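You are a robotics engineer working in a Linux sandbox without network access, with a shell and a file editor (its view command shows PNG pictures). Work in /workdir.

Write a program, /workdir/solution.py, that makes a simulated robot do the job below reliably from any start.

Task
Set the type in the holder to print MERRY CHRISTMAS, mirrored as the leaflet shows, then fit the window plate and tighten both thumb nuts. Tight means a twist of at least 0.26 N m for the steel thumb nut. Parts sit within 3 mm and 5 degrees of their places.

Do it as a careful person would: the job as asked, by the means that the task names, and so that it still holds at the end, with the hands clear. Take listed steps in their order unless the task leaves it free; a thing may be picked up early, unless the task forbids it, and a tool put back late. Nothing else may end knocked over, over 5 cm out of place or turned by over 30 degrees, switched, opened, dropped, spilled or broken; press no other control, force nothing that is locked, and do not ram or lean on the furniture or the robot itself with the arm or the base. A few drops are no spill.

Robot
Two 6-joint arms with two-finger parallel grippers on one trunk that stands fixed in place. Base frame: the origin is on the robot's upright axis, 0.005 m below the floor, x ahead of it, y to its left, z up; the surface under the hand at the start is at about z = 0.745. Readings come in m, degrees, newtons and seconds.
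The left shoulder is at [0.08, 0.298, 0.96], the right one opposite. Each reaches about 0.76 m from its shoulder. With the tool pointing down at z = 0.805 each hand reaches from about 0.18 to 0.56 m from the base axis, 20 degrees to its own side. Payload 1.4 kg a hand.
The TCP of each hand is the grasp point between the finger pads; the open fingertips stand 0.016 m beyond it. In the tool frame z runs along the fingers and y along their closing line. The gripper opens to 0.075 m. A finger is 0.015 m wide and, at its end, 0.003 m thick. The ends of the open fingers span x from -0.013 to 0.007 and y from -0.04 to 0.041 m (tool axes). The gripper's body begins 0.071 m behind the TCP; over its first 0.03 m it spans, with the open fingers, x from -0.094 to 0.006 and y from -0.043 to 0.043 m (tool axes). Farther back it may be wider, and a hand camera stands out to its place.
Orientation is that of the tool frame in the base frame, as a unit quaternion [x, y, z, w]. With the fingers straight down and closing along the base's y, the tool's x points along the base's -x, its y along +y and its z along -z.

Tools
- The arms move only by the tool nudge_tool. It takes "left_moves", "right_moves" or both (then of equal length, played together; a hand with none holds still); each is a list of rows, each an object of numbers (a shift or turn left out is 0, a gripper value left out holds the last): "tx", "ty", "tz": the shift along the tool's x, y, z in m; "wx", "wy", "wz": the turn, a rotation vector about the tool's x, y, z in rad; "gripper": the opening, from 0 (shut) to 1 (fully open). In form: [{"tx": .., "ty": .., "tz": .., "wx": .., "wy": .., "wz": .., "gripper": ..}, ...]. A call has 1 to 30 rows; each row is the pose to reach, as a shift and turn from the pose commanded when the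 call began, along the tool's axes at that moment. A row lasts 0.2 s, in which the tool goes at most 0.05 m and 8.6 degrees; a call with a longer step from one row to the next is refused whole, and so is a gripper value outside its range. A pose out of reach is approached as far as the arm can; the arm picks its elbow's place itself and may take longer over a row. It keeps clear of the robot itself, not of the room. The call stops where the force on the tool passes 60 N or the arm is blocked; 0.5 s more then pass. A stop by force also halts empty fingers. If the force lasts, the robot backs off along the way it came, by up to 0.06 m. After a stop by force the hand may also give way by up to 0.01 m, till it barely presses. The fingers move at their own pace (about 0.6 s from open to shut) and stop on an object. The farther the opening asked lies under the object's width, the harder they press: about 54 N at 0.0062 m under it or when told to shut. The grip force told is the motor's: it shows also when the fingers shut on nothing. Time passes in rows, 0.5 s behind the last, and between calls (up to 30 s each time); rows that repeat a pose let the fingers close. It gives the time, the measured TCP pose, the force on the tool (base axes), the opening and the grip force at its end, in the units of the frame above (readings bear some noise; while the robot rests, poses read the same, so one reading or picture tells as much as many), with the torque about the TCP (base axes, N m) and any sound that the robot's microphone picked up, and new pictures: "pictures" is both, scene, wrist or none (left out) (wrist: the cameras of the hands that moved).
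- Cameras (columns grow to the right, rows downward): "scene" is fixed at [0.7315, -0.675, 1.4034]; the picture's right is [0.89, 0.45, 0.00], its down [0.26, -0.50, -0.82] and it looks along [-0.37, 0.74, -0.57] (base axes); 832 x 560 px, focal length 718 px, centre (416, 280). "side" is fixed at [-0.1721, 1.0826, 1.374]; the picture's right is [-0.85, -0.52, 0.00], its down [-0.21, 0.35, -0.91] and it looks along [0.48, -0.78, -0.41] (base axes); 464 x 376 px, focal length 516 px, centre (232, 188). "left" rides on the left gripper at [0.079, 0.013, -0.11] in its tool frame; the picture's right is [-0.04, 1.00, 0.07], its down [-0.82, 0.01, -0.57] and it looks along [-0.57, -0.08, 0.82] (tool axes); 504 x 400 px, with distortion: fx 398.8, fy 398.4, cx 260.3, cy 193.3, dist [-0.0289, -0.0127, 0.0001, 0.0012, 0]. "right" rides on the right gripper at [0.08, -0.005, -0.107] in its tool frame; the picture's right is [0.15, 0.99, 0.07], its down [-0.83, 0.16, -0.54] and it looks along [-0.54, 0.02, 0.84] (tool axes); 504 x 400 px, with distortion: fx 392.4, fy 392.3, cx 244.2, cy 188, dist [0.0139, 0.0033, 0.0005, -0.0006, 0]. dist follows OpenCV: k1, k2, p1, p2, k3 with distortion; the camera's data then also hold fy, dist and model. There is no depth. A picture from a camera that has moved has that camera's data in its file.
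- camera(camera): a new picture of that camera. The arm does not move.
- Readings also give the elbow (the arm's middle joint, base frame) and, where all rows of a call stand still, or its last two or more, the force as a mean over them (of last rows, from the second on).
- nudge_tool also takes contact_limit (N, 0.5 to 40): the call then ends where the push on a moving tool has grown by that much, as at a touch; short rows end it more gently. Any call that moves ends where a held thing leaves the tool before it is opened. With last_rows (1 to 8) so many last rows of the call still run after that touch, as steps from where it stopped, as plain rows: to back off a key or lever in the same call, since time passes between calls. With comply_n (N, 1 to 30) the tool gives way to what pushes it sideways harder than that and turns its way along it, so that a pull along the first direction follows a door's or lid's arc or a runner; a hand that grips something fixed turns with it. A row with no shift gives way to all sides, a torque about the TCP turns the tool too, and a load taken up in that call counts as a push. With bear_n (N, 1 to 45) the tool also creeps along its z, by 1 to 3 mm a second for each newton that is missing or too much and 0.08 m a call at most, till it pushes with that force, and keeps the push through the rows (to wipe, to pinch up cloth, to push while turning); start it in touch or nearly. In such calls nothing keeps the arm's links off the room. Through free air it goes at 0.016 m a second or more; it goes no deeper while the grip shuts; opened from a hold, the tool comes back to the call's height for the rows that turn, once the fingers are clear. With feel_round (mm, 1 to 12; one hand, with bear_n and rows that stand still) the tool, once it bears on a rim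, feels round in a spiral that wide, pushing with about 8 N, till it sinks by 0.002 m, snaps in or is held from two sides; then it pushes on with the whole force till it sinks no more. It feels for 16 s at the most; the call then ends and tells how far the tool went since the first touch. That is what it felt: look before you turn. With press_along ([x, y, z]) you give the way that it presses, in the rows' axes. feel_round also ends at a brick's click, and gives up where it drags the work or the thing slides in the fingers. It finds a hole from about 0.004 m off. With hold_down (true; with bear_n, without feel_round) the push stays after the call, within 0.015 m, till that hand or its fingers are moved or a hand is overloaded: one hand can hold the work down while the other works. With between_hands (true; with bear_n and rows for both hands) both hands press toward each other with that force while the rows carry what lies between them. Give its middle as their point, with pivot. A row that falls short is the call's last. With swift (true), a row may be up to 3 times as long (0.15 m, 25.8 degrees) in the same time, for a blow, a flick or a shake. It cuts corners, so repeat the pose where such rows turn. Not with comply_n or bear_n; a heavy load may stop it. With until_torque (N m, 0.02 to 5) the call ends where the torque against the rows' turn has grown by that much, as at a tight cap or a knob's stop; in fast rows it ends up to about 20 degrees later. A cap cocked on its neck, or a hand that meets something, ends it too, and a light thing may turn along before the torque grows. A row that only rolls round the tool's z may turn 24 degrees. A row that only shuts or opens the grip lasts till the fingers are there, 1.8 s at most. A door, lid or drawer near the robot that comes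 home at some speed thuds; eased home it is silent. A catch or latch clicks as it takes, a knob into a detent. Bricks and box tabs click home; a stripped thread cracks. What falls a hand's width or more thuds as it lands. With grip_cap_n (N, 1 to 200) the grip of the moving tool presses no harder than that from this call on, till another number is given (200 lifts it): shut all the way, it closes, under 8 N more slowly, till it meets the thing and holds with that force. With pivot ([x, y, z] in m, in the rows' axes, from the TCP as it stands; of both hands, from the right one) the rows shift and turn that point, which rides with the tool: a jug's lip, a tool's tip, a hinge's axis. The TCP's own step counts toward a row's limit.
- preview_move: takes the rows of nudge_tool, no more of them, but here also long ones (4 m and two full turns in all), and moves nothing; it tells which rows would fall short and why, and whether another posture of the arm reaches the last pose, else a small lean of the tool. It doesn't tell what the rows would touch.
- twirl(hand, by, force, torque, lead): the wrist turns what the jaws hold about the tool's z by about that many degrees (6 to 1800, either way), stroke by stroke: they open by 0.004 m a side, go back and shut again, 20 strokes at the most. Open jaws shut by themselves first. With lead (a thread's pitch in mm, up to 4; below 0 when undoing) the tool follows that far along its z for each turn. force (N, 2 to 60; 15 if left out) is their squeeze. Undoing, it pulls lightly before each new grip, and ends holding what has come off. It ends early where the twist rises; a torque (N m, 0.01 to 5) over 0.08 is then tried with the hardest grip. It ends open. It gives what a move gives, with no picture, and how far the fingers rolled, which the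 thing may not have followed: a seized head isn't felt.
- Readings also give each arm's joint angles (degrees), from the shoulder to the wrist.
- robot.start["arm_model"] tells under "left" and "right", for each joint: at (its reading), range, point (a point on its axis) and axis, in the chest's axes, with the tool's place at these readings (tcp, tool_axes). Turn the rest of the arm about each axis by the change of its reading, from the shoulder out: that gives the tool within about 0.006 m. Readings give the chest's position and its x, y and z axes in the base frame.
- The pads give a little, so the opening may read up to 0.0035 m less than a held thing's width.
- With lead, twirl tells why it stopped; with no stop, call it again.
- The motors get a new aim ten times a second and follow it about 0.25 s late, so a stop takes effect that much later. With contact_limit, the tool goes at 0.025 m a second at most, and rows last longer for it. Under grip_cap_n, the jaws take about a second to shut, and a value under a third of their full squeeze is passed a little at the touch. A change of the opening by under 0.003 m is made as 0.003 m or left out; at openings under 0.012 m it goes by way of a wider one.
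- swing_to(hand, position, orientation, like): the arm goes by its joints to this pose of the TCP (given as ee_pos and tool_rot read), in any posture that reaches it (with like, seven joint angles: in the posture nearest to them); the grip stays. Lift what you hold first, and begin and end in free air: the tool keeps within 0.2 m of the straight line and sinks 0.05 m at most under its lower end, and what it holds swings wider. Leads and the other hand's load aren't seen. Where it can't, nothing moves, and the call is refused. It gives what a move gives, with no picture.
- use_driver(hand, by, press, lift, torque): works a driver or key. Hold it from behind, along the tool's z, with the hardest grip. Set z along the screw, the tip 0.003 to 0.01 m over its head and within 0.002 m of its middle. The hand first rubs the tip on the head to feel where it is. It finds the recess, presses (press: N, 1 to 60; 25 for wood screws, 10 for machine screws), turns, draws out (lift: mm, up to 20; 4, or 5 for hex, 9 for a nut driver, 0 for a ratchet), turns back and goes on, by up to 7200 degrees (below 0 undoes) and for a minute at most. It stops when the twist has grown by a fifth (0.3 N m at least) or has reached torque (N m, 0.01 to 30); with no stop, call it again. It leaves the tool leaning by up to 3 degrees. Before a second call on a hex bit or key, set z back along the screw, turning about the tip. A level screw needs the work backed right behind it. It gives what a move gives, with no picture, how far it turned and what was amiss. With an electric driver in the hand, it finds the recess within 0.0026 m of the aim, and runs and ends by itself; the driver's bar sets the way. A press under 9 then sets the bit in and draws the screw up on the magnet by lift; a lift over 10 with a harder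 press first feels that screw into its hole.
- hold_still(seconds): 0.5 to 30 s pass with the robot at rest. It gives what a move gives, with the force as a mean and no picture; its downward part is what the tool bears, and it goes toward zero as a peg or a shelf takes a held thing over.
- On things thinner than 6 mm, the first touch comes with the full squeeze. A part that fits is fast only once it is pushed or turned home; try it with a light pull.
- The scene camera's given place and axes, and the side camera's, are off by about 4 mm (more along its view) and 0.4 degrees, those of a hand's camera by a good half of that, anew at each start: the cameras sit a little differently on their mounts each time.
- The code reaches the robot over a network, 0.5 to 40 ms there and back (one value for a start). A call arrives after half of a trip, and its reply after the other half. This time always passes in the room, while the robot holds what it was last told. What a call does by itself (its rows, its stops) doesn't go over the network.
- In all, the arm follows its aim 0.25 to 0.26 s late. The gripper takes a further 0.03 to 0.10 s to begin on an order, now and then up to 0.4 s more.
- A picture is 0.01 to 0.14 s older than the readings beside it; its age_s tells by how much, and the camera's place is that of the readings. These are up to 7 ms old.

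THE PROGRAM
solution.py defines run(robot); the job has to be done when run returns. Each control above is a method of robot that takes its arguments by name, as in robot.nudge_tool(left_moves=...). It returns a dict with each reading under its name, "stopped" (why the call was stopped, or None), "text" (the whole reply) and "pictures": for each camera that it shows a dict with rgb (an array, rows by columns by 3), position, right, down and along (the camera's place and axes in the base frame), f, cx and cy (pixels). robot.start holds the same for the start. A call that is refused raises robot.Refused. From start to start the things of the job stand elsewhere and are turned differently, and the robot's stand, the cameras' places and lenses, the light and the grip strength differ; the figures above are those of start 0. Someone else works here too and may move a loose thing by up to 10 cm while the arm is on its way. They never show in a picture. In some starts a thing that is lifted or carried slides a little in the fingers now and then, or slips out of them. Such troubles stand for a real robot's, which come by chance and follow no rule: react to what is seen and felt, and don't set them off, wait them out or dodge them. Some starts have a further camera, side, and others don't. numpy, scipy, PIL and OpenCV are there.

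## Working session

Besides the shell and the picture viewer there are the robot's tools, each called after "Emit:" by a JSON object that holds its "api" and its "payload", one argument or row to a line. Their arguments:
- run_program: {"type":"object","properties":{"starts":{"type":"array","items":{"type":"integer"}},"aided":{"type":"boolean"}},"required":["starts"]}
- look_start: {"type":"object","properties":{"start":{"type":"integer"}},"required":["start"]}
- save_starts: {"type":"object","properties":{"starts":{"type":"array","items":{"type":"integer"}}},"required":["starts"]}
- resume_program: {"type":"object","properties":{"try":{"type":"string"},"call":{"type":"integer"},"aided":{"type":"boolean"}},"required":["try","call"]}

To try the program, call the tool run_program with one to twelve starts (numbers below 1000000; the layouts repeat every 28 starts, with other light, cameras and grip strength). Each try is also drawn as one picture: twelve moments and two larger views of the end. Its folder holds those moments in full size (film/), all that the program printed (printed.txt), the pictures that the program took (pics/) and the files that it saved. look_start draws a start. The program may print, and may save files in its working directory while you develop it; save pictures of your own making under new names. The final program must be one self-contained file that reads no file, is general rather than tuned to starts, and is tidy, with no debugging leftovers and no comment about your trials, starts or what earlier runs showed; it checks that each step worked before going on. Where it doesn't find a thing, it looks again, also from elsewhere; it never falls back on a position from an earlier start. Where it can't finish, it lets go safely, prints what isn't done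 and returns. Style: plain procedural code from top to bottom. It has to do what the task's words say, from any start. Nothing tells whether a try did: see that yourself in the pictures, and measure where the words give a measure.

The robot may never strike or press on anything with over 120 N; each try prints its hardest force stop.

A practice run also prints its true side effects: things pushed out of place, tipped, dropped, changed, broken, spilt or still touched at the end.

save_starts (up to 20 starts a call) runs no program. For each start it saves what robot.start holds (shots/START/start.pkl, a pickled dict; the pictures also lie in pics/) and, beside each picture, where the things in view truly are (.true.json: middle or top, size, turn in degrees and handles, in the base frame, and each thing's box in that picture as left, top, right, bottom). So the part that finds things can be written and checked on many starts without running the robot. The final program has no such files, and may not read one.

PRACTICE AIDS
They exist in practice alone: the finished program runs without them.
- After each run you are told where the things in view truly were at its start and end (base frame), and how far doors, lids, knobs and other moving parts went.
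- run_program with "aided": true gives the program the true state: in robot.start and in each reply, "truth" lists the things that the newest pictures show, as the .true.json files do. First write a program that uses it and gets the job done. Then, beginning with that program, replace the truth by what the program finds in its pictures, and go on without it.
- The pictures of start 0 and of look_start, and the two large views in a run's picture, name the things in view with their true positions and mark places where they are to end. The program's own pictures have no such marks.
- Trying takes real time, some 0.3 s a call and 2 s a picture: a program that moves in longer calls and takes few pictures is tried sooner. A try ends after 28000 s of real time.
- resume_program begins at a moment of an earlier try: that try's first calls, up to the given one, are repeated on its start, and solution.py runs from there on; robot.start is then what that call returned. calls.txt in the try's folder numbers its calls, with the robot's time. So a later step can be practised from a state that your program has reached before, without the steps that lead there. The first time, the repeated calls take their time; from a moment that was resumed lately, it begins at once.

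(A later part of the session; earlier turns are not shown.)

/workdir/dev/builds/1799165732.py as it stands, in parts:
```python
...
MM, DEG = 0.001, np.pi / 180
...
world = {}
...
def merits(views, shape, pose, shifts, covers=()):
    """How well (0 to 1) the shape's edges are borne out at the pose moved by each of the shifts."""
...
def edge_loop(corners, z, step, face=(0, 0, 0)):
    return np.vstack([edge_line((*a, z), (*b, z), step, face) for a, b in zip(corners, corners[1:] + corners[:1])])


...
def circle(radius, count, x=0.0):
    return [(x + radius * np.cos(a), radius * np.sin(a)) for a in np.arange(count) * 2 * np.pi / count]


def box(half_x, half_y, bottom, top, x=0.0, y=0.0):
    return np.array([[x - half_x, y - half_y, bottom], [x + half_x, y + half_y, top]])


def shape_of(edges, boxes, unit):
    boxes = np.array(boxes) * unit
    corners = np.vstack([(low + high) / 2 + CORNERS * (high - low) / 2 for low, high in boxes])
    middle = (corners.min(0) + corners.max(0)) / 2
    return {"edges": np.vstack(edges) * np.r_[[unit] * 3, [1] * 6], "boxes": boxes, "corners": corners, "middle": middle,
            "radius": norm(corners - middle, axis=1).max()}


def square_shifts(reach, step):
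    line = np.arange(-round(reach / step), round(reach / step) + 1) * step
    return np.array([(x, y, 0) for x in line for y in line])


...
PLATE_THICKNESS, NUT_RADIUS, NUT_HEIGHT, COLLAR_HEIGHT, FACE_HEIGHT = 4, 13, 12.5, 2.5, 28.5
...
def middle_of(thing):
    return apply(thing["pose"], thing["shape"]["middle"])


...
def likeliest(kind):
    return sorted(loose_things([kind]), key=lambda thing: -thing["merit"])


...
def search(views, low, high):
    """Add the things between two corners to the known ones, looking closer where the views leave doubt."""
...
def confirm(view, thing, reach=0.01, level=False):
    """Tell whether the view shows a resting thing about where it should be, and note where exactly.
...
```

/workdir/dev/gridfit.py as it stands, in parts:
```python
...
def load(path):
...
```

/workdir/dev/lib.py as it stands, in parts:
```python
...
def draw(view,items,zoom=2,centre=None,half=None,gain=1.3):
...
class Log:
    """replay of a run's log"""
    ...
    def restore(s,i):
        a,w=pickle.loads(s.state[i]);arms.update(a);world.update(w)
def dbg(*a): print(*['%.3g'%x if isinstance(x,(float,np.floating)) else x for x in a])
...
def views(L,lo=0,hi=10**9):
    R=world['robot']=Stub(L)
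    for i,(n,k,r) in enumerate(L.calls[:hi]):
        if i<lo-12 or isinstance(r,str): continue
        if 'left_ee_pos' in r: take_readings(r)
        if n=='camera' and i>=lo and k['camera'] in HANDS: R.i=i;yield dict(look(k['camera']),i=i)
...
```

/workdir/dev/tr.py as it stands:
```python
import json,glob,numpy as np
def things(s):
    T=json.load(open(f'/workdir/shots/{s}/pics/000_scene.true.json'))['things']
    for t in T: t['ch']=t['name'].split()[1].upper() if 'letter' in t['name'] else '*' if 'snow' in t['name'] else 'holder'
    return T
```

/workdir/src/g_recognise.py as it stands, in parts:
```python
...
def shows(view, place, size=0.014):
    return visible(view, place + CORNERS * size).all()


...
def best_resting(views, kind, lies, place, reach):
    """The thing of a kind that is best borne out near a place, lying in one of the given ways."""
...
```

```bash
cd /workdir; cat src/c_motion.py; cat dev/lib.py dev/ed.py dev/r2.py dev/r4.py
```

```text
# ---------------------------------------------------------------- the hands' shape

def finger_points():
    """Points all over one finger, from its inner face at y = 0."""
    points = []
    for depth in np.r_[0:32:4, 34:91:8] * MM:
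        flare = np.interp(depth, (0, 0.03, 0.05, 0.06, 0.066), (0.0055, 0.033, 0.054, 0.072, 0.094))
        thickness = np.interp(depth, (0, 0.028, 0.07), (0.002, 0.007, 0.022))
        points += [(x, y, TIP[2] - depth) for x in np.linspace(-flare, 0.006, 4 + int(flare / 0.011))
                   for y in (0, thickness)]
    return np.array(points)


FINGER = finger_points()
CORNERS = np.array(list(itertools.product((-1, 1), repeat=3)))
CAMERA_BODY = np.vstack([CORNERS * 0.577, np.eye(3), -np.eye(3)]) * [0.014, 0.02, 0.014] + [0.008, 0, -0.02]
GRIPPER_BODY = CORNERS * [0.05, 0.043, 0.015] - [0.044, 0, 0.086]


def fingers(width):
    return [(FINGER + [0, width / 2, 0]) * [1, side, 1] for side in (1, -1)]


def hand_points(hand, width):
    return np.vstack(fingers(width) + [arms[hand]["camera"][:3, 3] + CAMERA_BODY, GRIPPER_BODY])


def hand_places(hand, poses, width):
    return hand_points(hand, width) @ np.swapaxes(poses[..., :3, :3], -1, -2) + poses[..., None, :3, 3]


def body_room(hand, q):
    """How far the hand, taken as three balls, is from the robot's pedestal and from its shoulder."""
    x, y, z, _ = np.moveaxis(forward(hand, q) @ [[-0.014, 0.088, -0.042], [0] * 3, [-0.02, -0.125, -0.077], [1] * 3], -2, 0)
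    pedestal = norm(np.maximum([x - 0.158, np.abs(y) - 0.43, z - 0.853], 0), axis=0)
    shoulder = norm([x - SHOULDER[hand][0], y - SHOULDER[hand][1], np.maximum(z - 0.967, 0)], axis=0) - 0.065
    return (np.minimum(pedestal, shoulder) - [0.052, 0.021, 0.076]).min(-1)


def lowest(hand, poses, width=FULL_OPENING):
    return (poses[..., 2, :3] @ hand_points(hand, width).T).min(-1) + poses[..., 2, 3]


# ---------------------------------------------------------------- moving

def note_loss(hand):
    if arms[hand]["held"]:
        print(f"A {arms[hand]['held']['kind']} slipped out of the {hand} hand")
        arms[hand]["held"] = None


def take_readings(reply):
    for hand in HANDS:
        arm = arms[hand]
        q = (np.delete(reply[hand + "_joint angles"], 2) - JOINT_ZEROS) * DEG * JOINT_SIGNS[hand]
        slope = jacobian(hand, q)[:3]
        miss = reply[hand + "_ee_pos"] - forward(hand, q)[:3, 3]
        arm["q"] = arm["links"] = q + slope.T @ np.linalg.solve(slope @ slope.T + 0.01 * np.eye(3), miss)
        arm["width"] = reply[hand + "_gripper_width"]
        if arm["width"] <= 0.002:
            note_loss(hand)
    return reply


def tool(hand):
    return true_pose(hand, arms[hand]["links"], arms[hand]["errors"])


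def swing(hand, pose):
    """Go to a pose as the motors read it, with the elbow up; this also makes the commanded pose known."""
    aim = inverse(hand, pose)
    take_readings(world["robot"].swing_to(hand=hand, position=pose[:3, 3].tolist(),
                                          orientation=Rotation.from_matrix(pose[:3, :3]).as_quat().tolist(),
                                          like=np.insert(aim / DEG * JOINT_SIGNS[hand] + JOINT_ZEROS, 2, 0).tolist()))
    arms[hand].update(command=pose, aim=aim, unsure=False)


def eased(rows):
    """The aims after the first, with more between them where the elbow is nearly straight and would jump."""
    for last, row in zip(rows, rows[1:]):
        bend = max(min(last[2], row[2]) - STRAIGHT_ELBOW, 3 * DEG)
        parts = 1 + int(np.abs(row - last).max() / (0.12 * bend)) * (bend < 14 * DEG)
        yield from np.linspace(last, row, parts + 1)[1:]


def command(hand, joint_rows, width=None, **options):
    """Give the motors a list of aims, one for each row."""
    arm, poses = arms[hand], []
    if arm["unsure"]:
        with contextlib.suppress(world["robot"].Refused):
            swing(hand, arm["command"])
    for pose in forward(hand, np.array(list(eased([arm["aim"], *joint_rows])))):
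        last = poses[-1] if poses else arm["command"]
        step = offset(pose, last)
        parts = 1 + int(max(norm(step[:3]) / 0.049, norm(step[3:]) / (8.4 * DEG)))
        poses += [displaced(last, step * (k + 1) / parts) for k in range(parts)]
    while poses:
        back, rows = inv(arm["command"]), []
        while poses and len(rows) < 30:
            step = offset(back @ poses[0], np.eye(4))
            if norm(step[3:]) > 3.05:
                break
            rows.append(dict(zip(("tx", "ty", "tz", "wx", "wy", "wz"), step.round(7).tolist())))
            arm["command"] = poses.pop(0)
        if width is not None:
            rows[0]["gripper"] = float(np.clip(width / FULL_OPENING, 0, 1))
        reply = take_readings(world["robot"].nudge_tool(**{hand + "_moves": rows}, **options))
        if "left the tool" in str(reply["stopped"]):
            note_loss(hand)
        if reply["stopped"] or "out of reach" in reply["text"] or arm["q"][2] < STRAIGHT_ELBOW:
            for one in HANDS if reply["stopped"] else [hand]:
                q = arms[one]["q"] + max(-68 * DEG - arms[one]["q"][2], 0) * np.array([0, -0.55, 1, -0.45, 0, 0])
                arms[one].update(command=forward(one, q), aim=q, unsure=True)
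            return reply
    arm["aim"] = np.array(joint_rows[-1])
    return reply


def dead_band(hand, q):
    """The middle and the half width of the band of aims in which friction keeps each joint still."""
    arm, load = arms[hand], weight_torque(hand, q)
    back, forth = arm["drag"]
    middle = DROOP * load + (back + forth) / 2
    if arm["held"]:
        middle += WEIGHTS[arm["held"]["kind"]] * jacobian(hand, q, arm["hold"][:3, 3])[..., 2, :] / STIFFNESS
    return middle, FRICTION + LOAD_FRICTION * np.abs(load) + (forth - back) / 2


def follow(hand, path, width=None):
    """Lead the joints along a path, one point a row, aiming ahead by their friction and lag."""
    path = np.vstack([arms[hand]["q"], path])
    speed = np.gradient(np.vstack([path[0], path, path[-1]]), axis=0)[1:-1] / 0.2
    middle, friction = dead_band(hand, path)
    rows = path + middle + friction * np.tanh(speed / (0.1 * DEG)) + LAG * speed
    return command(hand, np.clip(np.vstack([rows, path[-1] + middle[-1]]), *JOINT_RANGE), width)


def grip(hand, width, force=200):
    """Open or shut the fingers while the arm stays as it is."""
    command(hand, [arms[hand]["aim"]] * 3, width, grip_cap_n=force)
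    return arms[hand]["width"]


def press(hand, force, twist=0.0):
    """Have the motors press the fingers' ends down and twist them clockwise. Gives the twist that is then read."""
    arm = arms[hand]
    torque = jacobian(hand, arm["q"], PADS).T @ (0, 0, -force, 0, 0, -twist)
    middle, friction = dead_band(hand, arm["q"])
    aim = arm["q"] + middle + torque / STIFFNESS + friction * np.tanh(torque / 0.2)
    return command(hand, [*np.linspace(arm["aim"], aim, 4)[1:], aim])[hand + "_ft_torque"][2]


def miss_of(hand, links, goal, point):
    there = shift(*point)
    return offset(goal @ there, true_pose(hand, links, arms[hand]["errors"]) @ there)


def step_to(hand, goal, slack, point=TIP, pace=0.006, width=None):
    """One short move. The big joints stick and slip, so it uses as few of them as the slack allows.

    slack: how far the point may end off sideways and in height, and the tool in tilt and in yaw."""
    arm, allowed = arms[hand], np.repeat(slack, (2, 1, 2, 1))
    for big in ((), (1,), (0,), (0, 1), (1, 2), (0, 1, 2)):
        joints, links = list(big) + [3, 4, 5], arm["links"].copy()
        for _ in range(3):
            slope = jacobian(hand, links + arm["errors"][6:12], point)[:, joints] / allowed[:, None]
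            pull = slope.T @ (miss_of(hand, links, goal, point) / allowed)
            links[joints] += np.linalg.solve(slope.T @ slope + 100 * np.eye(len(joints)), pull)
        if np.abs(miss_of(hand, links, goal, point) / allowed).max() < 0.8:
            break
    change = links - arm["links"]
    start, moving = arm["q"], np.abs(change) > 0.03 * DEG
    target = np.clip(np.where(moving, links, start), *JOINT_RANGE)
    rows = 1 + int(max(norm(miss_of(hand, arm["links"], goal, point)[:3]), 0.1 * np.abs(change).max()) / pace)
    follow(hand, np.linspace(start, target, rows + 1)[1:], width)
    return target - start, arm["q"] - start


def steer(hand, goal, slack, point=TIP, tries=6, touching=False):
    """Bring the tool to a pose close by. What it learns of the joints' friction is kept unless it touches something."""
    arm, drag = arms[hand], arms[hand]["drag"]
    for count in range(tries + 1):
        there = np.all(np.abs(miss_of(hand, arm["links"], goal, point)) < np.repeat(slack, (2, 1, 2, 1)))
        dbg("   steer", miss_of(hand, arm["links"], goal, point) / np.repeat((MM, DEG), 3))
        if there or count == tries:
            arm["drag"] = drag if touching else arm["drag"]
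            return there
        wanted, got = step_to(hand, goal, slack, point)
        short = np.clip(wanted - got, -0.4 * DEG, 0.4 * DEG) * [wanted < -0.05 * DEG, wanted > 0.05 * DEG]
        arm["drag"] = np.clip(arm["drag"] + 0.3 * short, -0.6 * DEG, 0.6 * DEG)


def ramp(count):
    """How much of a move is done after each row, for one that takes so many rows at full speed."""
    rows = np.arange(int(count) + 3)
    progress = np.cumsum(np.minimum(np.minimum(rows + 1, rows[::-1] + 0.4), 3))
    return progress / progress[-1]


def raised(hand, pose):
    """The pose lifted clear of everything on the table; far out, it also comes a little nearer."""
    lift = max(TRAVEL_HEIGHT - lowest(hand, pose), 0)
    inward = (SHOULDER[hand] - pose[:3, 3]) * [1, 1, 0]
    poses = shift(*(np.linspace(0, lift, 6)[:, None] * inward / norm(inward) + [0, 0, lift]).T) @ pose
    return poses[np.minimum(readings_for(hand, poses)[1], 10 * DEG).argmax()]


def travel(hand, goal, width=None):
    """Up, across above the things, and down to the goal. The arm coasts on through the play of its first joint."""
    arm, start = arms[hand], tool(hand)
    up = readings_for(hand, np.linspace(start, raised(hand, start), 4))[0]
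    down = readings_for(hand, np.linspace(raised(hand, goal), goal, 4))[0]
    across = np.linspace(up[-1], down[0], 12)[1:-1]
    poses = true_pose(hand, across, arm["errors"])
    points = hand_places(hand, poses, FULL_OPENING)
    if arm["held"]:
        points = np.hstack([points, [apply(pose @ arm["hold"], arm["held"]["shape"]["corners"]) for pose in poses]])
    lift = np.maximum(TRAVEL_HEIGHT - points[..., 2], 1.3 * (0.015 - leaflet_room(points)) if "leaflet" in world else 0)
    across[:, 1] -= np.maximum(lift / np.maximum(norm((points - SHOULDER[hand])[..., :2], axis=2), 0.2), 0).max(1)
    path = np.clip(np.vstack([arm["q"], up[1:], across, down]), *JOINT_RANGE)
    poses = forward(hand, path)
    steps = np.array([offset(b, a) for a, b in zip(poses, poses[1:])])
    effort = np.max([norm(steps[:, :3] / [0.04, 0.04, 0.02], axis=1), norm(steps[:, 3:], axis=1) / (6.5 * DEG),
                     np.abs(np.diff(path, axis=0)).max(1) / (8 * DEG)], axis=0)
    effort = np.r_[0, np.cumsum(effort + 1e-6)]
    progress = effort[-1] * ramp(effort[-1])
    follow(hand, np.array([np.interp(progress, effort, joint) for joint in path.T]).T, width)
    arm.update(links=arm["q"] + PLAY * np.tanh((path[-1] - path[0]) / (5 * DEG)), drag=0.6 * arm["drag"])


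def rest_pose(hand):
    return tool_pose((0.24, 0.53 * SIDE[hand], 0.92), 40 * DEG * SIDE[hand], 10 * DEG)


def work_with(hand):
    """Get the other hand out of the way."""
    other = OTHER[hand]
    if norm(offset(rest_pose(other), tool(other))[:3]) > 0.05:
        travel(other, rest_pose(other))


def wake(robot):
    world.clear()
    world.update(robot=robot, unit=1.03 * MM, things=[], reserved=[], failed=[], searches=0)
    for hand in HANDS:
        picture = robot.start["pictures"][hand]
        axes = Rotation.from_matrix(np.c_[picture["right"], picture["down"], picture["along"]]).as_matrix()
        read = pose_of(robot.start[hand + "_ee_pos"], Rotation.from_quat(robot.start[hand + "_tool_rot"]).as_matrix())
        mount = inv(read) @ pose_of(picture["position"], axes)
        arms[hand] = {"mount": mount, "camera": mount, "errors": np.zeros(18), "drag": np.zeros((2, 6)),
                      "optics": optics_of(picture), "held": None}
    for hand in HANDS:
        swing(hand, rest_pose(hand))
    take_readings(robot.hold_still(seconds=0.5))


import os;os.environ['OMP_NUM_THREADS']=os.environ['OPENBLAS_NUM_THREADS']='1'
import glob,sys,pickle,time
for _f in sorted(glob.glob('/workdir/src/*.py')): exec(compile(open(_f).read(),_f,'exec'))
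from plot import panel,grid
from tr import things
np.set_printoptions(precision=2,suppress=True,linewidth=170)
def oldviews(s):
    import gridfit
    M,log=gridfit.load(f'/workdir/runs/007_start{s}/log.pkl');P=pickle.load(open(f'/workdir/dev/P{s}.pkl','rb'));V=[]
    for i,(t,R) in P.items():
        v=view_of(log[i]['pictures'][log[i]['h']],pose_of(t,R));v['hand']=log[i]['h'];v['log']=log[i];V.append(v)
    return V
def draw(view,items,zoom=2,centre=None,half=None,gain=1.3):
    im=view['rgb'];o=np.zeros(2)
    if centre is not None:
        c=project(view,np.array(centre,float)).round();o=c-half;im=cv2.getRectSubPix(im.astype(np.uint8),(2*half+1,2*half+1),tuple(map(float,c)))
    im=cv2.convertScaleAbs(cv2.resize(im,None,fx=zoom,fy=zoom,interpolation=cv2.INTER_CUBIC).clip(0,255),alpha=gain)[...,::-1].copy()
    for k,(sh,pose,*cov) in enumerate(items):
        e=in_sight(view,sh,pose,*cov)
        for p in (project(view,apply(pose,e[:,:3]))-o+.5)*zoom-.5: cv2.circle(im,tuple((p*16).round().astype(int).tolist()),14,[(0,255,0),(255,0,255),(0,255,255),(255,255,0)][k%4],-1,cv2.LINE_AA,4)
    return im
class Log:
    """replay of a run's log"""
    def __init__(s,run):
        if not os.path.isdir(f'/workdir/runs/{run}'): run=os.path.basename(sorted(glob.glob(f'/workdir/runs/*_start{run}'))[-1])
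        s.run=run;s.start,s.calls,s.state=pickle.load(open(f'/workdir/runs/{run}/log.pkl','rb'))
    def pic(s,i):
        (h,p),=s.calls[i][2]['pictures'].items();return h,dict(p,rgb=s.dec(p['rgb']))
    def dec(s,b): return cv2.imdecode(np.fromfile(f'/workdir/runs/{s.run}/pics.bin',np.uint8,b[1],offset=b[0]) if isinstance(b,tuple) else b,1)
    def restore(s,i):
        a,w=pickle.loads(s.state[i]);arms.update(a);world.update(w)
def dbg(*a): print(*['%.3g'%x if isinstance(x,(float,np.floating)) else x for x in a])
def mark(*a): pass
class Stub:
    def __init__(s,L): s.L=L;s.start=dict(L.start,pictures={k:dict(p,rgb=L.dec(p['rgb'])) for k,p in L.start['pictures'].items()})
    def swing_to(s,**k): return s.start
    hold_still=nudge_tool=swing_to
    def camera(s,camera): return {'pictures':dict([s.L.pic(s.i)])}
def views(L,lo=0,hi=10**9):
    R=world['robot']=Stub(L)
    for i,(n,k,r) in enumerate(L.calls[:hi]):
        if i<lo-12 or isinstance(r,str): continue
        if 'left_ee_pos' in r: take_readings(r)
        if n=='camera' and i>=lo and k['camera'] in HANDS: R.i=i;yield dict(look(k['camera']),i=i)
def truth(s):
    """true things in the calibrated frame (start state)"""
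    T=things(s);H=T[0];u=H['size'][0]/260;Z=world['holder']['pose']@inv(shift(*H['centre'][:2],H['foot_top_z'][0]+19.5*u)@spin(2,H['yaw']*DEG))
    for t in T: t['pose']=Z@shift(*t['centre'][:2],t['foot_top_z'][0])@spin(2,t['yaw']*DEG);t['mid']=apply(Z,t['centre'])
    return T[1:]
def at(run,pat,n=0):
    import re
    return int([l for l in open(f'/workdir/runs/{run}/dbg.txt') if re.search(pat,l)][n].split(']')[0][1:])
def survey_views(L):
    L.restore(min(L.state));return list(views(L,at(L.run,'calibrated right'),at(L.run,'busy')))
import glob,re
def path(k): return glob.glob(f'/workdir/src/{k}_*.py')[0]
def sub(k,*pairs):
    s=open(path(k)).read()
    for a,b in zip(pairs[::2],pairs[1::2]):
        assert a in s,(k,a);s=s.replace(a,b)
    open(path(k),'w').write(s)
def fn(name,text):
    """replace the function name by text"""
    for p in glob.glob('/workdir/src/*.py'):
        s=open(p).read();m=re.search(r'^def %s\(.*?\n\n\n'%name,s,flags=re.M|re.S)
        if m: open(p,'w').write(s[:m.start()]+(text.strip('\n')+'\n\n\n' if text else '')+s[m.end():]);return
    raise KeyError(name)


def undo_test(signs=(-1,-1,-1,-1)):
    def on_wood(h):
        p=apply(world['holder']['pose'],np.array([-116*SIDE[h],-30,0])*world['unit']);yaw=heading(world['holder']['pose'])+np.pi/2
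        travel(h,upright(p+[0,0,0.045],yaw),FULL_OPENING);confirm(look(h),world['holder'],0.014)
        p=apply(world['holder']['pose'],np.array([-116*SIDE[h],-30,0])*world['unit'])
        glide(h,upright(p+[0,0,0.025],yaw),width=0.004);steer(h,upright(p+[0,0,0.02],yaw),(0.001,0.002,1.5*DEG,4*DEG),PADS,tries=3)
        glide(h,upright(p-[0,0,0.003],yaw),0.004);press(h,18)
    def off(h): press(h,0);glide(h,above(tool(h),0.045),0.012)
    work_with('left');see_holder()
    for h in HANDS:
        work_with(OTHER[h]);on_wood(OTHER[h]);stand_on_plate(h)
        press(h,1);axis=pads_of(h)+[0,0,0.0055];first,last=stroke_ends(h)
        for yaw in (last+150*DEG,last+80*DEG): grasp_nut(h,axis,yaw);axis=centre_on(h,axis)
        z=pads_of(h)[2]
        print('undo',h,*['%.2f'%-press(h,0,0.65*s) for s in signs],'w%.0f dz%.1f'%(arms[h]['width']/MM,(pads_of(h)[2]-z)/MM))
        press(h,0);open_round_nut(h);off(h);off(OTHER[h])
_job=run
def run(robot):
    _job(robot);mark('end')
    if all(nut_of(h) for h in HANDS):
        print([np.round(nut_of(h)['twists'],2).tolist() for h in HANDS])
        undo_test();clear_hands()
def run(robot):
    restore(robot)
    find_all_again();mark('found')
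    tighten_nuts();clear_hands()
```

```bash
cd /workdir/dev; cat g.sh; grep -n "MARK" ../runs/052_start165/dbg.txt | tail -12; sh g.sh 052_start165 1080 1175 . 170 | head -90
```

```text
#!/bin/bash
# g.sh run from to pattern [width]
awk -v a=$2 -v b=$3 '{if(match($0,/^\[[0-9]+\]/))n=substr($0,2,RLENGTH-2)+0; if(n>=a&&n<=b)print}' /workdir/runs/$1/dbg.txt | grep -E "$4" | sed -E 's/np.float64//g;s/array//g;s/([1-9][0-9]*\.[0-9])[0-9]+/\1/g;s/([0-9]{3})\.[0-9]*/\1/g;s/(0\.[0-9]{2})[0-9]+/\1/g;s/\[ +/[/g;s/ +\]/]/g' | tr -s ' ' | cut -c1-${5:-160}
818:[973] MARK setting the type
831:[991] MARK shunted
866:[1020] MARK plate
871:[1024] MARK fitting the plate
878:[1037] MARK shunted
935:[1090] MARK nut
945:[1105] MARK shunted
955:[1119] MARK shunted
1002:[1164] MARK nut
1239:[1525] MARK screwed
1241:[1534] MARK tightening the thumb nuts
1242:[1536] MARK end
[1080] sinks [-0.86 0.56 7.4]
[1082] held 0.53 [0.35 0.79 -0.04 -0.01 -0.02 0.]
[1082] confirm holder 0.56 [-0.69 0.41 -0. -0. -0. 0.18]
[1082] steer [-1.9 0.6 -1.4 0.13 -0.14 -0.19]
[1083] steer [0.42 0.79 0.53 0.34 -0.73 0.61]
[1084] steer [0.15 0.19 0.61 0.04 -0.76 0.46]
[1085] sinks [-0.77 1.5 0.9]
[1090] sight 0.68 [1.3 -0.79 -2.3 0.96 -0.67 0.56]
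[1090] MARK nut
[1090] TAKE nut None [580 47.0 754] left 0.38 to [360 340 740] lean 30
[1093] confirm nut 0.78 [-0.21 0.55 -0.37 -0.02 -0.04 -0.]
[1095] steer [-0.78 -0.42 -0.29 -0.03 -0.03 0.02]
[1096] gripped 24.1 25.2
[1097] STOPPED stopped in row 7 (left hand): the held thing left the tool; the commanded pose is now the measured one
[1097] SAID nudge_tool {'stopped in row 7 (left hand)': 'the held thing left the tool; the commanded pose is now the measured one'}
[1097] again
[1105] nut 0.74
[1105] inspected [580 47.6 760] ('nut', None, (0.74), ([572, 79.6 , 753]), (0.02))
[1105] MARK shunted
[1105] TAKE nut None [572 79.6 753] left 0.32 to [360 340 740] lean 25
[1107] confirm nut 0.71 [-1.7 -1.5 -1.1 -0.01 -0.01 -0.]
[1109] steer [-1.8 0.05 -0.35 0.1 0.12 -0.17]
[1110] steer [-1.4 0.26 -0.47 0.01 0.14 0.06]
[1111] steer [-1.4 0.86 -0.68 0.11 0.15 -0.08]
[1111] steer [-1.4 0.86 -0.68 0.11 0.15 -0.08]
[1112] gripped 24.1 25.2
[1115] held 0.43 [-1.3 -0.35 -0.01 -0.01 -0.01 0.]
[1119] confirm nut 0.68 [-0.07 0.93 -0.14 -0. 0.01 -0.]
[1119] MARK shunted
[1119] TAKE nut None [359 340 745] left 0.00 to [432 106 784] lean 0
[1121] confirm nut 0.57 [1.0 -0.33 0.49 -0. 0.02 0.]
[1123] steer [-0.01 0.33 0.62 0.04 0.23 -0.14]
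[1124] gripped 24.1 25.2
[1127] held 0.59 [-0.74 0.21 0.05 0. 0.02 -0.]
[1127] confirm holder 0.67 [2.0 0.24 2.3 0.34 0.47 0.33]
[1127] steer [6.2 5.2 -6.1 0.45 -0.5 -0.]
[1128] steer [1.4 -1.5 1.8 -0.26 -0.37 0.03]
[1129] sinks [0.4 1.8 4.1]
[1130] steer [-20.8 30.1 -2.6 -0.05 0.01 0.04]
[1131] steer [-3.0 2.3 -0.66 0.04 0.36 0.28]
[1132] steer [0.86 -0.07 -1.5 -0.44 -0.57 0.34]
[1133] held 0.48 [1.8 0.08 0.09 0. 0.03 -0.]
[1133] confirm holder 0.63 [-0.02 -1.4 0. -0. -0. -0.2]
[1133] steer [2.8 -2.3 -4.9 -0.45 -0.6 0.34]
[1134] steer [0.14 0.84 -0. -0.01 -0.14 -0.18]
[1135] steer [0.52 -0.21 0.03 -0.26 -0.21 0.13]
[1136] sinks [0.56 2.2 8.0]
[1138] held 0.50 [-0.08 -0.02 0.09 0. 0.04 -0.]
[1138] confirm holder 0.62 [-0.08 -0.22 0.01 -0. -0. 0.09]
[1138] steer [-3.8 -0.05 -2.3 0.26 0.4 -0.07]
[1139] steer [-1.8 -0.17 -1.4 0.22 -0.15 -0.95]
[1140] steer [-0.33 -0.07 -0.78 0.26 -0.52 -1.0]
[1141] sinks [1.2 3.7 5.9]
[1143] held 0.33 [-3.8 0.74 -0.02 -0. 0. -0.]
[1143] confirm holder 0.63 [0.18 0.04 0.01 -0. -0. -0.05]
[1143] steer [-4.5 3.8 -2.9 0.21 0.27 -0.14]
[1144] steer [-1.0 -0.02 -1.2 -0.16 0.24 0.31]
[1145] steer [0.09 0.42 -1.3 -0.04 -0. 0.34]
[1146] steer [0.62 -0.43 1.3 -0.28 -0.23 0.31]
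[1147] steer [-0.07 -0.54 1.1 -0.13 -0.17 0.22]
[1148] sinks [-0.86 -0.04 7.0]
[1150] held 0.42 [-0.29 -0.23 -0.02 -0.01 -0.01 0.]
[1150] confirm holder 0.63 [0.81 1.0 0. -0. -0. 0.13]
[1150] steer [-1.1 0.48 -3.8 -0.07 -0. 0.1]
[1151] steer [-1.7 0.97 -3.6 -0.06 0.19 0.15]
[1152] steer [-0.86 0.85 -2.7 -0.19 -0.04 0.42]
[1153] steer [-0.92 0.95 -2.4 -0.23 0.07 0.46]
[1154] steer [-0.68 0.54 -2.0 -0.3 -0.05 0.65]
[1155] sinks [-0.65 -1.6 5.4]
[1157] held 0.54 [3.1 -0.49 -0.01 0. -0.01 -0.]
[1157] confirm holder 0.63 [-0.45 -0.37 0. -0. -0. -0.01]
[1157] steer [7.3 -4.0 -1.7 -0.36 -0.87 0.17]
[1158] steer [0.15 0.03 -0.09 0.55 0.74 -0.34]
[1159] sinks [0.33 -1.7 -1.2]
[1164] sight 0.66 [-1.8 0.13 -1.3 -0.3 -0.38 -0.43]
[1164] MARK nut
[1166] confirm holder 0.64 [2.1 -0.5 0.46 0.15 0.31 0.19]
[1167] steer [0.7 0.33 2.1 -0.04 -0.09 -0.27]
[1168] steer [0.04 -0.15 1.0 0.05 0.08 -0.05]
[1171] standing left [0.51 1.1 -5.1]
[1174] confirm holder 0.56 [-0.47 2.5 -2.6 -0.86 -0.09 -0.56]
[1175] steer [-0.28 0.69 0.31 -0.09 0.03 -0.]
```

```bash
cd /workdir/dev; cat > x1.py <<'E'
from lib import *
L=Log('052_start165');ims=[]
L.restore(1105)
nut=likeliest('nut')[0]
for v in views(L,1090,1108):
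    if shows(v,middle_of(nut),0.002) or v['i']==1092 or v['i']==1093:
        c=middle_of(nut) if v['i']>1097 else (0.580,0.047,0.754)
        ims.append(draw(v,[],4,c,42));print(v['i'])
L.restore(1119)
nut=likeliest('nut')[0]
for v in views(L,1117,1122):
    ims.append(draw(v,[],4,middle_of(nut),42));print(v['i'])
while len(ims)%4: ims.append(ims[0]*0)
cv2.imwrite('/tmp/a.png',np.vstack([np.hstack(ims[i:i+4]) for i in range(0,len(ims),4)]))
E
python x1.py
```

```text
1092
1099
1101
1104
1106
1118
1120
```

View /tmp/a.png

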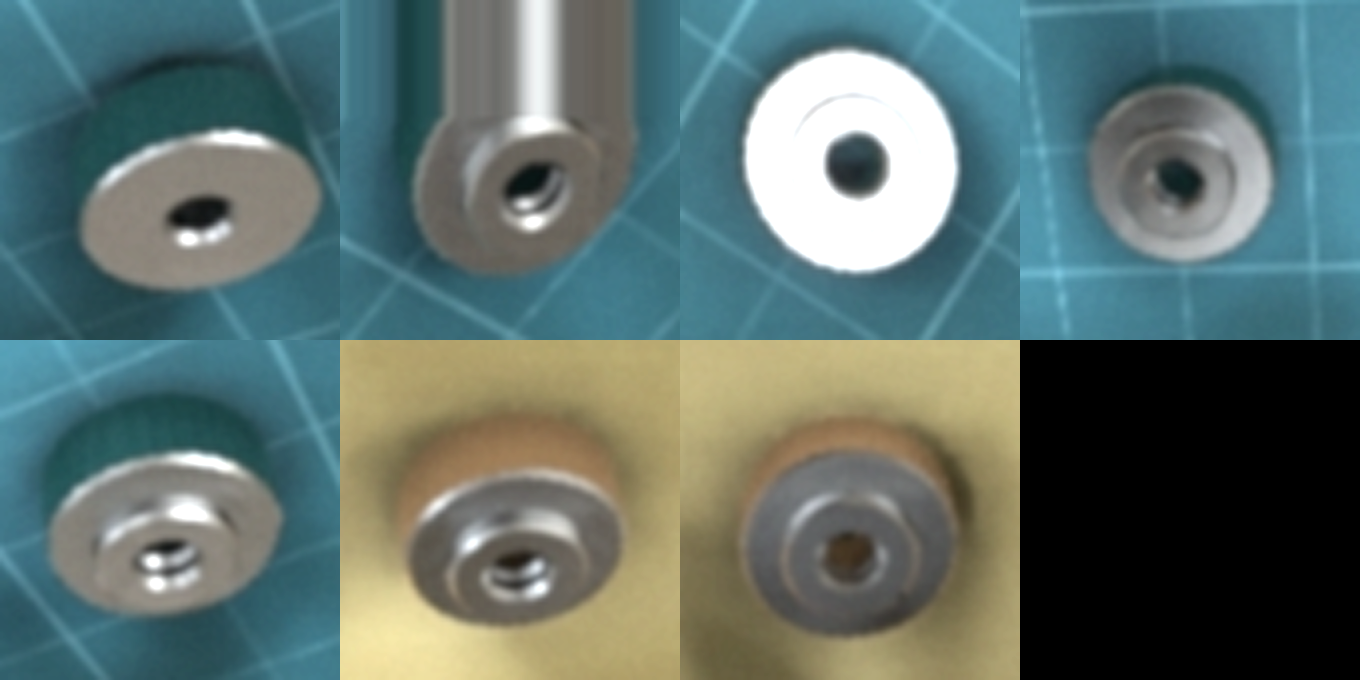

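```bash
cd /workdir; sed -n 1,217p src/d_vision.py; ls runs | awk -F_ '{print $1}' | sort | uniq -c | tail -15; df -h /workdir | tail -1
```

```text
# ---------------------------------------------------------------- pictures

def optics_of(picture):
    lens = [[picture["f"], 0, picture["cx"] - 0.5], [0, picture.get("fy", picture["f"]), picture["cy"] - 0.5], [0, 0, 1]]
    return {"lens": np.array(lens), "dist": np.array(picture.get("dist", np.zeros(5)), float),
            "free": np.pad(np.ones(np.subtract(picture["rgb"].shape[:2], 6), np.uint8), 3)}


def view_of(picture, pose):
    """A picture with its lens, its place and its brightness slopes (in 64ths)."""
    rgb = picture["rgb"].astype(np.float32)
    soft = cv2.GaussianBlur(rgb, (0, 0), 0.8)
    gain = 80 / np.sqrt(cv2.blur(rgb.mean(2), (21, 21)) + 10)[..., None]
    return dict(optics_of(picture), pose=pose, rgb=np.uint8(cv2.GaussianBlur(rgb, (0, 0), 0.5) + 0.5),
                du=np.int16(cv2.Sobel(soft, -1, 1, 0) * gain), dv=np.int16(cv2.Sobel(soft, -1, 0, 1) * gain))


def blot(mask, pixels):
    outline = cv2.convexHull(pixels.round().astype(np.int32))
    cv2.fillConvexPoly(mask, outline, 0)
    cv2.polylines(mask, [outline], True, 0, 9)


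def past_fingers(hand, width):
    """The part of a hand's picture that the hand itself leaves free."""
    view = dict(arms[hand]["optics"], pose=arms[hand]["camera"])
    free = view["free"].copy()
    for points in fingers(width) + [CORNERS * [0.05, 0.06, 0.01] - [0.043, 0, 0.079]]:
        blot(free, project(view, points))
    return free


def look(hand):
    arm = arms[hand]
    view = view_of(world["robot"].camera(camera=hand)["pictures"][hand], tool(hand) @ arm["camera"])
    return dict(view, free=past_fingers(hand, arm["width"]), hand=hand, links=arm["links"])


def project(view, points):
    """Pixels of points; those behind or far beside the camera land outside the picture."""
    local = (points - view["pose"][:3, 3]) @ view["pose"][:3, :3]
    depth = np.maximum(local[..., 2], 1e-4)
    x, y = np.clip(local[..., 0] / depth, -1.1, 1.1), np.clip(local[..., 1] / depth, -1.1, 1.1)
    k1, k2, p1, p2, _ = view["dist"]
    r2 = x * x + y * y
    bulge = 1 + r2 * (k1 + k2 * r2)
    x, y = x * bulge + 2 * p1 * x * y + p2 * (r2 + 2 * x * x), y * bulge + p1 * (r2 + 2 * y * y) + 2 * p2 * x * y
    lens = view["lens"]
    return np.stack([x * lens[0, 0] + lens[0, 2], y * lens[1, 1] + lens[1, 2]], -1)


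def sight_lines(view, pixels):
    flat = cv2.undistortPoints(np.asarray(pixels, float).reshape(-1, 1, 2), view["lens"], view["dist"])[:, 0]
    return np.c_[flat, np.ones(len(flat))] @ view["pose"][:3, :3].T


def sample(image, pixels):
    """The image's values at pixels, 0 outside it."""
    flat = pixels.reshape(-1, 2).astype(np.float32)
    padded = np.zeros((len(flat) // 1024 + 1, 1024, 2), np.float32)
    padded.reshape(-1, 2)[:len(flat)] = flat
    values = cv2.remap(image, padded, None, cv2.INTER_LINEAR).reshape((-1,) + image.shape[2:])
    return np.float32(values[:len(flat)]).reshape(pixels.shape[:-1] + image.shape[2:])


def redness(rgb):
    """Above 0 for wood, well below 0 for the mat."""
    red, green = np.float32(rgb[..., 0]), np.float32(rgb[..., 1])
    return (red - green) / (red + green + 10)


def level_grid(low, high, z, step):
    """Points of a level plane: x grows with the row, y with the column."""
    x, y = np.meshgrid(np.arange(low[0], high[0], step), np.arange(low[1], high[1], step), indexing="ij")
    return np.stack([x, y, np.full_like(x, z)], -1)


def behind(eye, points, boxes, slack=0.2 * MM):
    """Which points are hidden from the eye by boxes (pairs of corners), all in one frame."""
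    pace = (1 / (points - eye + 1e-12)).T
    a, b = (boxes[:, 0] + slack - eye)[..., None] * pace, (boxes[:, 1] - slack - eye)[..., None] * pace
    enter, leave = np.minimum(a, b).max(1), np.maximum(a, b).min(1)
    return ((enter < leave) & (enter < 1) & (leave > 0)).any(0)


def in_sight(view, shape, pose, covers=()):
    """The edge points of a shape at pose that the view shows. covers: (boxes, pose) of things in the way."""
    eye = view["pose"][:3, 3]
    own_eye, edges = apply(inv(pose), eye), shape["edges"]
    towards = own_eye - edges[:, :3]
    facing = (towards * edges[:, 6:9]).sum(1) >= 0.17 * norm(towards, axis=1) * norm(edges[:, 6:9], axis=1)
    edges = edges[facing & (sample(view["free"], project(view, apply(pose, edges[:, :3]))) > 0.99)]
    edges = edges[~behind(own_eye, edges[:, :3], shape["boxes"])]
    for boxes, place in covers:
        back = inv(place)
        edges = edges[~behind(apply(back, eye), apply(back @ pose, edges[:, :3]), boxes, -0.7 * MM)]
    return edges


def edge_pixels(view, edges, pose):
    """Points, pixels and pixel normals (to the darker side, if one is known) of edge points."""
    points = apply(pose, edges[:, :3])
    pixels = project(view, points)
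    along = project(view, points + 1e-4 * edges[:, 3:6] @ pose[:3, :3].T) - pixels
    return points, pixels, along[:, ::-1] * [-1, 1] / (norm(along, axis=1)[:, None] + 1e-12)


def edge_strength(view, pixels, normals, signed):
    """How strong an edge runs through each pixel across its normal."""
    du, dv = sample(view["du"], pixels) / 64, sample(view["dv"], pixels) / 64
    nu, nv = normals[..., :1].astype(np.float32), normals[..., 1:].astype(np.float32)
    across, along = du * nu + dv * nv, du * nv - dv * nu
    size = np.sqrt(np.einsum("...k,...k", across, across) / 2.5)
    return np.where(signed, -across[..., 0], size), np.sqrt(np.einsum("...k,...k", along, along) / 2.5)


def edge_merit(view, pixels, normals, signed):
    across, along = edge_strength(view, pixels, normals, signed)
    clear = np.maximum(across - 1.5 * along - 0.4, 0)
    return clear / (clear + 1.5)


def merits(views, shape, pose, shifts, covers=()):
    """How well (0 to 1) the shape's edges are borne out at the pose moved by each of the shifts."""
    total, count = np.zeros(len(shifts)), 0.1 * len(shape["edges"])
    for view in views:
        edges = in_sight(view, shape, pose, covers)
        if len(edges):
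            points, _, normals = edge_pixels(view, edges, pose)
            pixels = project(view, points + shifts[:, None])
            total += edge_merit(view, pixels, normals, edges[:, 6:9].any(1)).sum(1)
            count += len(edges)
    return total / count


def merit(views, shape, pose, covers=()):
    return merits(views, shape, pose, np.zeros((1, 3)), covers)[0]


def edge_matches(view, edges, pose, reach):
    """Points and normals of edge points, the picture's edge nearest to each, and the weight of that match."""
    points, pixels, normals = edge_pixels(view, edges, pose)
    steps = np.arange(-reach - 0.5, reach + 0.6, 0.5)
    line = pixels[:, None] + steps[:, None] * normals[:, None]
    across, along = edge_strength(view, line, normals[:, None], edges[:, 6:9].any(1)[:, None])
    left, middle, right = across[:, :-2], across[:, 1:-1], across[:, 2:]
    clear = np.maximum(middle - along[:, 1:-1] - 0.4, 0) * ((middle >= left) & (middle > right))
    best = (np.sqrt(clear) * np.exp(-(steps[1:-1] / reach) ** 2)).argmax(1)
    left, middle, right, clear = (a[np.arange(len(best)), best] for a in (left, middle, right, clear))
    found = steps[best + 1] + 0.25 * np.clip((right - left) / np.maximum(2 * middle - left - right, 1e-6), -1, 1)
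    return points, normals, pixels + found[:, None] * normals, clear / (clear + 2.5)


def fit(views, shape, pose, spread, reaches=(4, 2.5, 1.5), covers=(), axes=np.eye(3), prior=None):
    """Refine a pose on the edges in the views. spread: how far it may be off, in shift and turn about axes.

    Gives the pose and the information matrix that the pictures alone lend it."""
    prior = pose if prior is None else prior
    frame = np.kron(np.eye(2), axes)
    firmness = frame @ np.diag(1 / np.square(spread)) @ frame.T
    information = np.zeros((6, 6))
    for reach in reaches:
        seen = [(view, in_sight(view, shape, pose, covers)) for view in views]
        matches = [(view, edges[:, :3]) + edge_matches(view, edges, pose, reach)[1:] for view, edges in seen if len(edges)]
        for _ in range(3):
            information, pull = np.zeros((6, 6)), firmness @ offset(prior, pose)
            for view, own, normals, found, weight in matches:
                points = apply(pose, own)
                pixels = project(view, points + 1e-5 * np.eye(4, 3)[:, None])
                slope = ((pixels[:3] - pixels[3]) * normals).sum(2).T / 1e-5
                slope = np.c_[slope, np.cross(points - pose[:3, 3], slope)]
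                miss = ((found - pixels[3]) * normals).sum(1)
                trust = weight / (1 + (miss / (0.4 * reach)) ** 2) / 0.7 ** 2
                information += (slope * trust[:, None]).T @ slope
                pull += slope.T @ (trust * miss)
            pose = displaced(pose, np.linalg.solve(information + firmness, pull))
    return pose, information


def edge_line(start, end, step, face=(0, 0, 0)):
    """Edge points: place, direction and, where the face to its left is the brighter one, that face's normal."""
    start, end = np.array(start, float), np.array(end, float)
    length = norm(end - start) + 1e-9
    count = max(1, round(length / step))
    places = start + (np.arange(count)[:, None] + 0.5) / count * (end - start)
    return np.c_[places, np.tile(np.r_[(end - start) / length, face], (count, 1))]


def edge_loop(corners, z, step, face=(0, 0, 0)):
    return np.vstack([edge_line((*a, z), (*b, z), step, face) for a, b in zip(corners, corners[1:] + corners[:1])])


def rectangle(half_x, half_y, y=0.0):
    return [(-half_x, y - half_y), (half_x, y - half_y), (half_x, y + half_y), (-half_x, y + half_y)]


def circle(radius, count, x=0.0):
    return [(x + radius * np.cos(a), radius * np.sin(a)) for a in np.arange(count) * 2 * np.pi / count]


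def box(half_x, half_y, bottom, top, x=0.0, y=0.0):
    return np.array([[x - half_x, y - half_y, bottom], [x + half_x, y + half_y, top]])


def shape_of(edges, boxes, unit):
    boxes = np.array(boxes) * unit
    corners = np.vstack([(low + high) / 2 + CORNERS * (high - low) / 2 for low, high in boxes])
    middle = (corners.min(0) + corners.max(0)) / 2
    return {"edges": np.vstack(edges) * np.r_[[unit] * 3, [1] * 6], "boxes": boxes, "corners": corners, "middle": middle,
            "radius": norm(corners - middle, axis=1).max()}


def square_shifts(reach, step):
    line = np.arange(-round(reach / step), round(reach / step) + 1) * step
    return np.array([(x, y, 0) for x in line for y in line])


      1 037
      1 038
      1 039
      1 040
      1 041
      1 042
      1 043
      1 044
     10 045
      1 046
     10 047
     10 048
     10 050
     10 051
     10 052
/dev/vda        252G   21G   61G  26% /
```

```bash
cd /workdir/dev; ls ../runs/*/pics.bin | wc -l; grep -h "inspected.*'nut'" ../runs/052_start165/dbg.txt; cat > x2.py <<'E'
from lib import *
import re
D=[]
for f in sorted(glob.glob('/workdir/runs/0[45]*/pics.bin')):
    run=f.split('/')[-2]
    if run<'045': continue
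    try: L=Log(run)
    except Exception as e: print(run,e);continue
    if not L.state: continue
    for l in open(f'/workdir/runs/{run}/dbg.txt'):
        if re.search(r"inspected.*'nut'",l):
            i=int(l.split(']')[0][1:]);m=re.search(r"array\(\[([^\]]*)\]",l);c=np.array([float(x) for x in m.group(1).split(',')])*MM
            L.restore(min([k for k in L.state if k>=i] or [max(L.state)]))
            V=list(views(L,max(i-16,0),i+1))[-3:]
            world['things']=[]
            n=best_resting(V,'nut',[np.eye(4)],c,0.01)
            for v in V:
                for k in ('links',): v.pop(k)
            D.append((run,i,world['unit'],V,n))
pickle.dump(D,open('/tmp/nuts.pkl','wb'));print(len(D))
E
time python x2.py
```

```text
81
[135]   inspected [580.  44. 760.] ('nut', None, np.float64(0.8274184788711894), array([580.97,  47.07, 754.37]), np.float64(0.048681126433935726))
[151]   inspected [ 604. -372.  760.] ('nut', None, np.float64(0.8803806510022891), array([ 604.56, -370.43,  754.28]), np.float64(0.12935222983960534))
[1105]   inspected [580.75  47.62 760.  ] ('nut', None, np.float64(0.7413672050760826), array([572.98,  79.6 , 753.44]), np.float64(0.023544563392001484))
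135
real	0m27.102s
user	0m22.935s
sys	0m3.353s
```

```bash
cd /workdir/dev; cat > x3.py <<'E'
from lib import *
D=pickle.load(open('/tmp/nuts.pkl','rb'))
L=Log('052_start165')
L.restore(1105);nut=likeliest('nut')[0];V=[v for v in views(L,1105,1108)];confirm(V[0],nut);D.append(('x',1106,world['unit'],V,dict(nut)))
L.restore(1119);nut=likeliest('nut')[0]
for v in views(L,1117,1122): confirm(v,nut);D.append(('x',v['i'],world['unit'],[v],dict(nut)))
def collar(V,n,u,r):
    rim=shape_of([edge_loop(circle(r,24),NUT_HEIGHT,9)],[box(1,1,0,1)],u)
    return np.array([merits([v],rim,n['pose'],square_shifts(0.002,0.0003)).max() for v in V])
R=[]
for run,i,u,V,n in D:
    if run=='x' or (run=='052_start165' and i==1105): print(run,i,*[(r,collar(V,n,u,r)) for r in (6.5,7,7.5,8,8.5)])
    R.append((np.mean(collar(V,n,u,7.5)),run,i,collar(V,n,u,7.5),n['merit'],V,n))
R.sort(key=lambda r:-r[0]);ims=[]
for r in R[:14]: print(*r[:5])
print(np.percentile([r[0] for r in R],(10,50,80,90)))
for r in [r for r in R if r[1]!='x'][:8]:
    ims.append(np.vstack([draw(v,[],2,middle_of(r[6]),42,1.0) for v in r[5]]))
cv2.imwrite('/tmp/a.png',np.hstack(ims))
E
python x3.py
```

```text
  confirm nut 0.711 [-1.41 -0.65 -1.15 -0.01 -0.01 -0.  ]
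  confirm nut 0.686 [ 0.02  0.   -0.02 -0.    0.01 -0.  ]
  confirm nut 0.571 [ 1.   -0.18  0.48 -0.    0.02  0.  ]
052_start165 1105 (6.5, array([0.46, 0.65, 0.43])) (7, array([0.37, 0.77, 0.4 ])) (7.5, array([0.39, 0.75, 0.57])) (8, array([0.43, 0.71, 0.58])) (8.5, array([0.47, 0.75, 0.56]))
x 1106 (6.5, array([0.44])) (7, array([0.45])) (7.5, array([0.42])) (8, array([0.38])) (8.5, array([0.38]))
x 1118 (6.5, array([0.4])) (7, array([0.44])) (7.5, array([0.47])) (8, array([0.48])) (8.5, array([0.44]))
x 1120 (6.5, array([0.53])) (7, array([0.46])) (7.5, array([0.49])) (8, array([0.51])) (8.5, array([0.46]))
0.5696942709913158 052_start165 1105 [0.39 0.75 0.57] 0.8175159712969247
0.5479913408106024 048_start90 131 [0.38 0.7  0.56] 0.6844460981811343
0.5379113043197478 050_start146 948 [0.69 0.38 0.54] 0.7385506303537459
0.5367414036182442 050_start146 150 [0.7  0.43 0.48] 0.6520331522210485
0.516337047923695 050_start146 939 [0.69 0.45 0.41] 0.6859753628280505
0.5114521883954906 048_start118 123 [0.42 0.58 0.54] 0.7407257268869547
0.496887956002746 045_start111 1183 [0.71 0.39 0.39] 0.8047542049800868
0.4922790238351533 x 1120 [0.49] 0.7413672050760826
0.48755290532352946 050_start146 969 [0.64 0.45 0.38] 0.6902442999249679
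0.47186063997673267 x 1118 [0.47] 0.7413672050760826
0.4365244537892968 048_start139 139 [0.36 0.6  0.35] 0.6509495340833915
0.429817329753529 050_start139 124 [0.32 0.61 0.36] 0.6233809192107754
0.427583973817151 052_start167 132 [0.5  0.4  0.38] 0.6349630989959995
0.42437009739153314 046_start106 91 [0.28 0.67 0.33] 0.588791185240022
[0.19 0.29 0.34 0.42]
```

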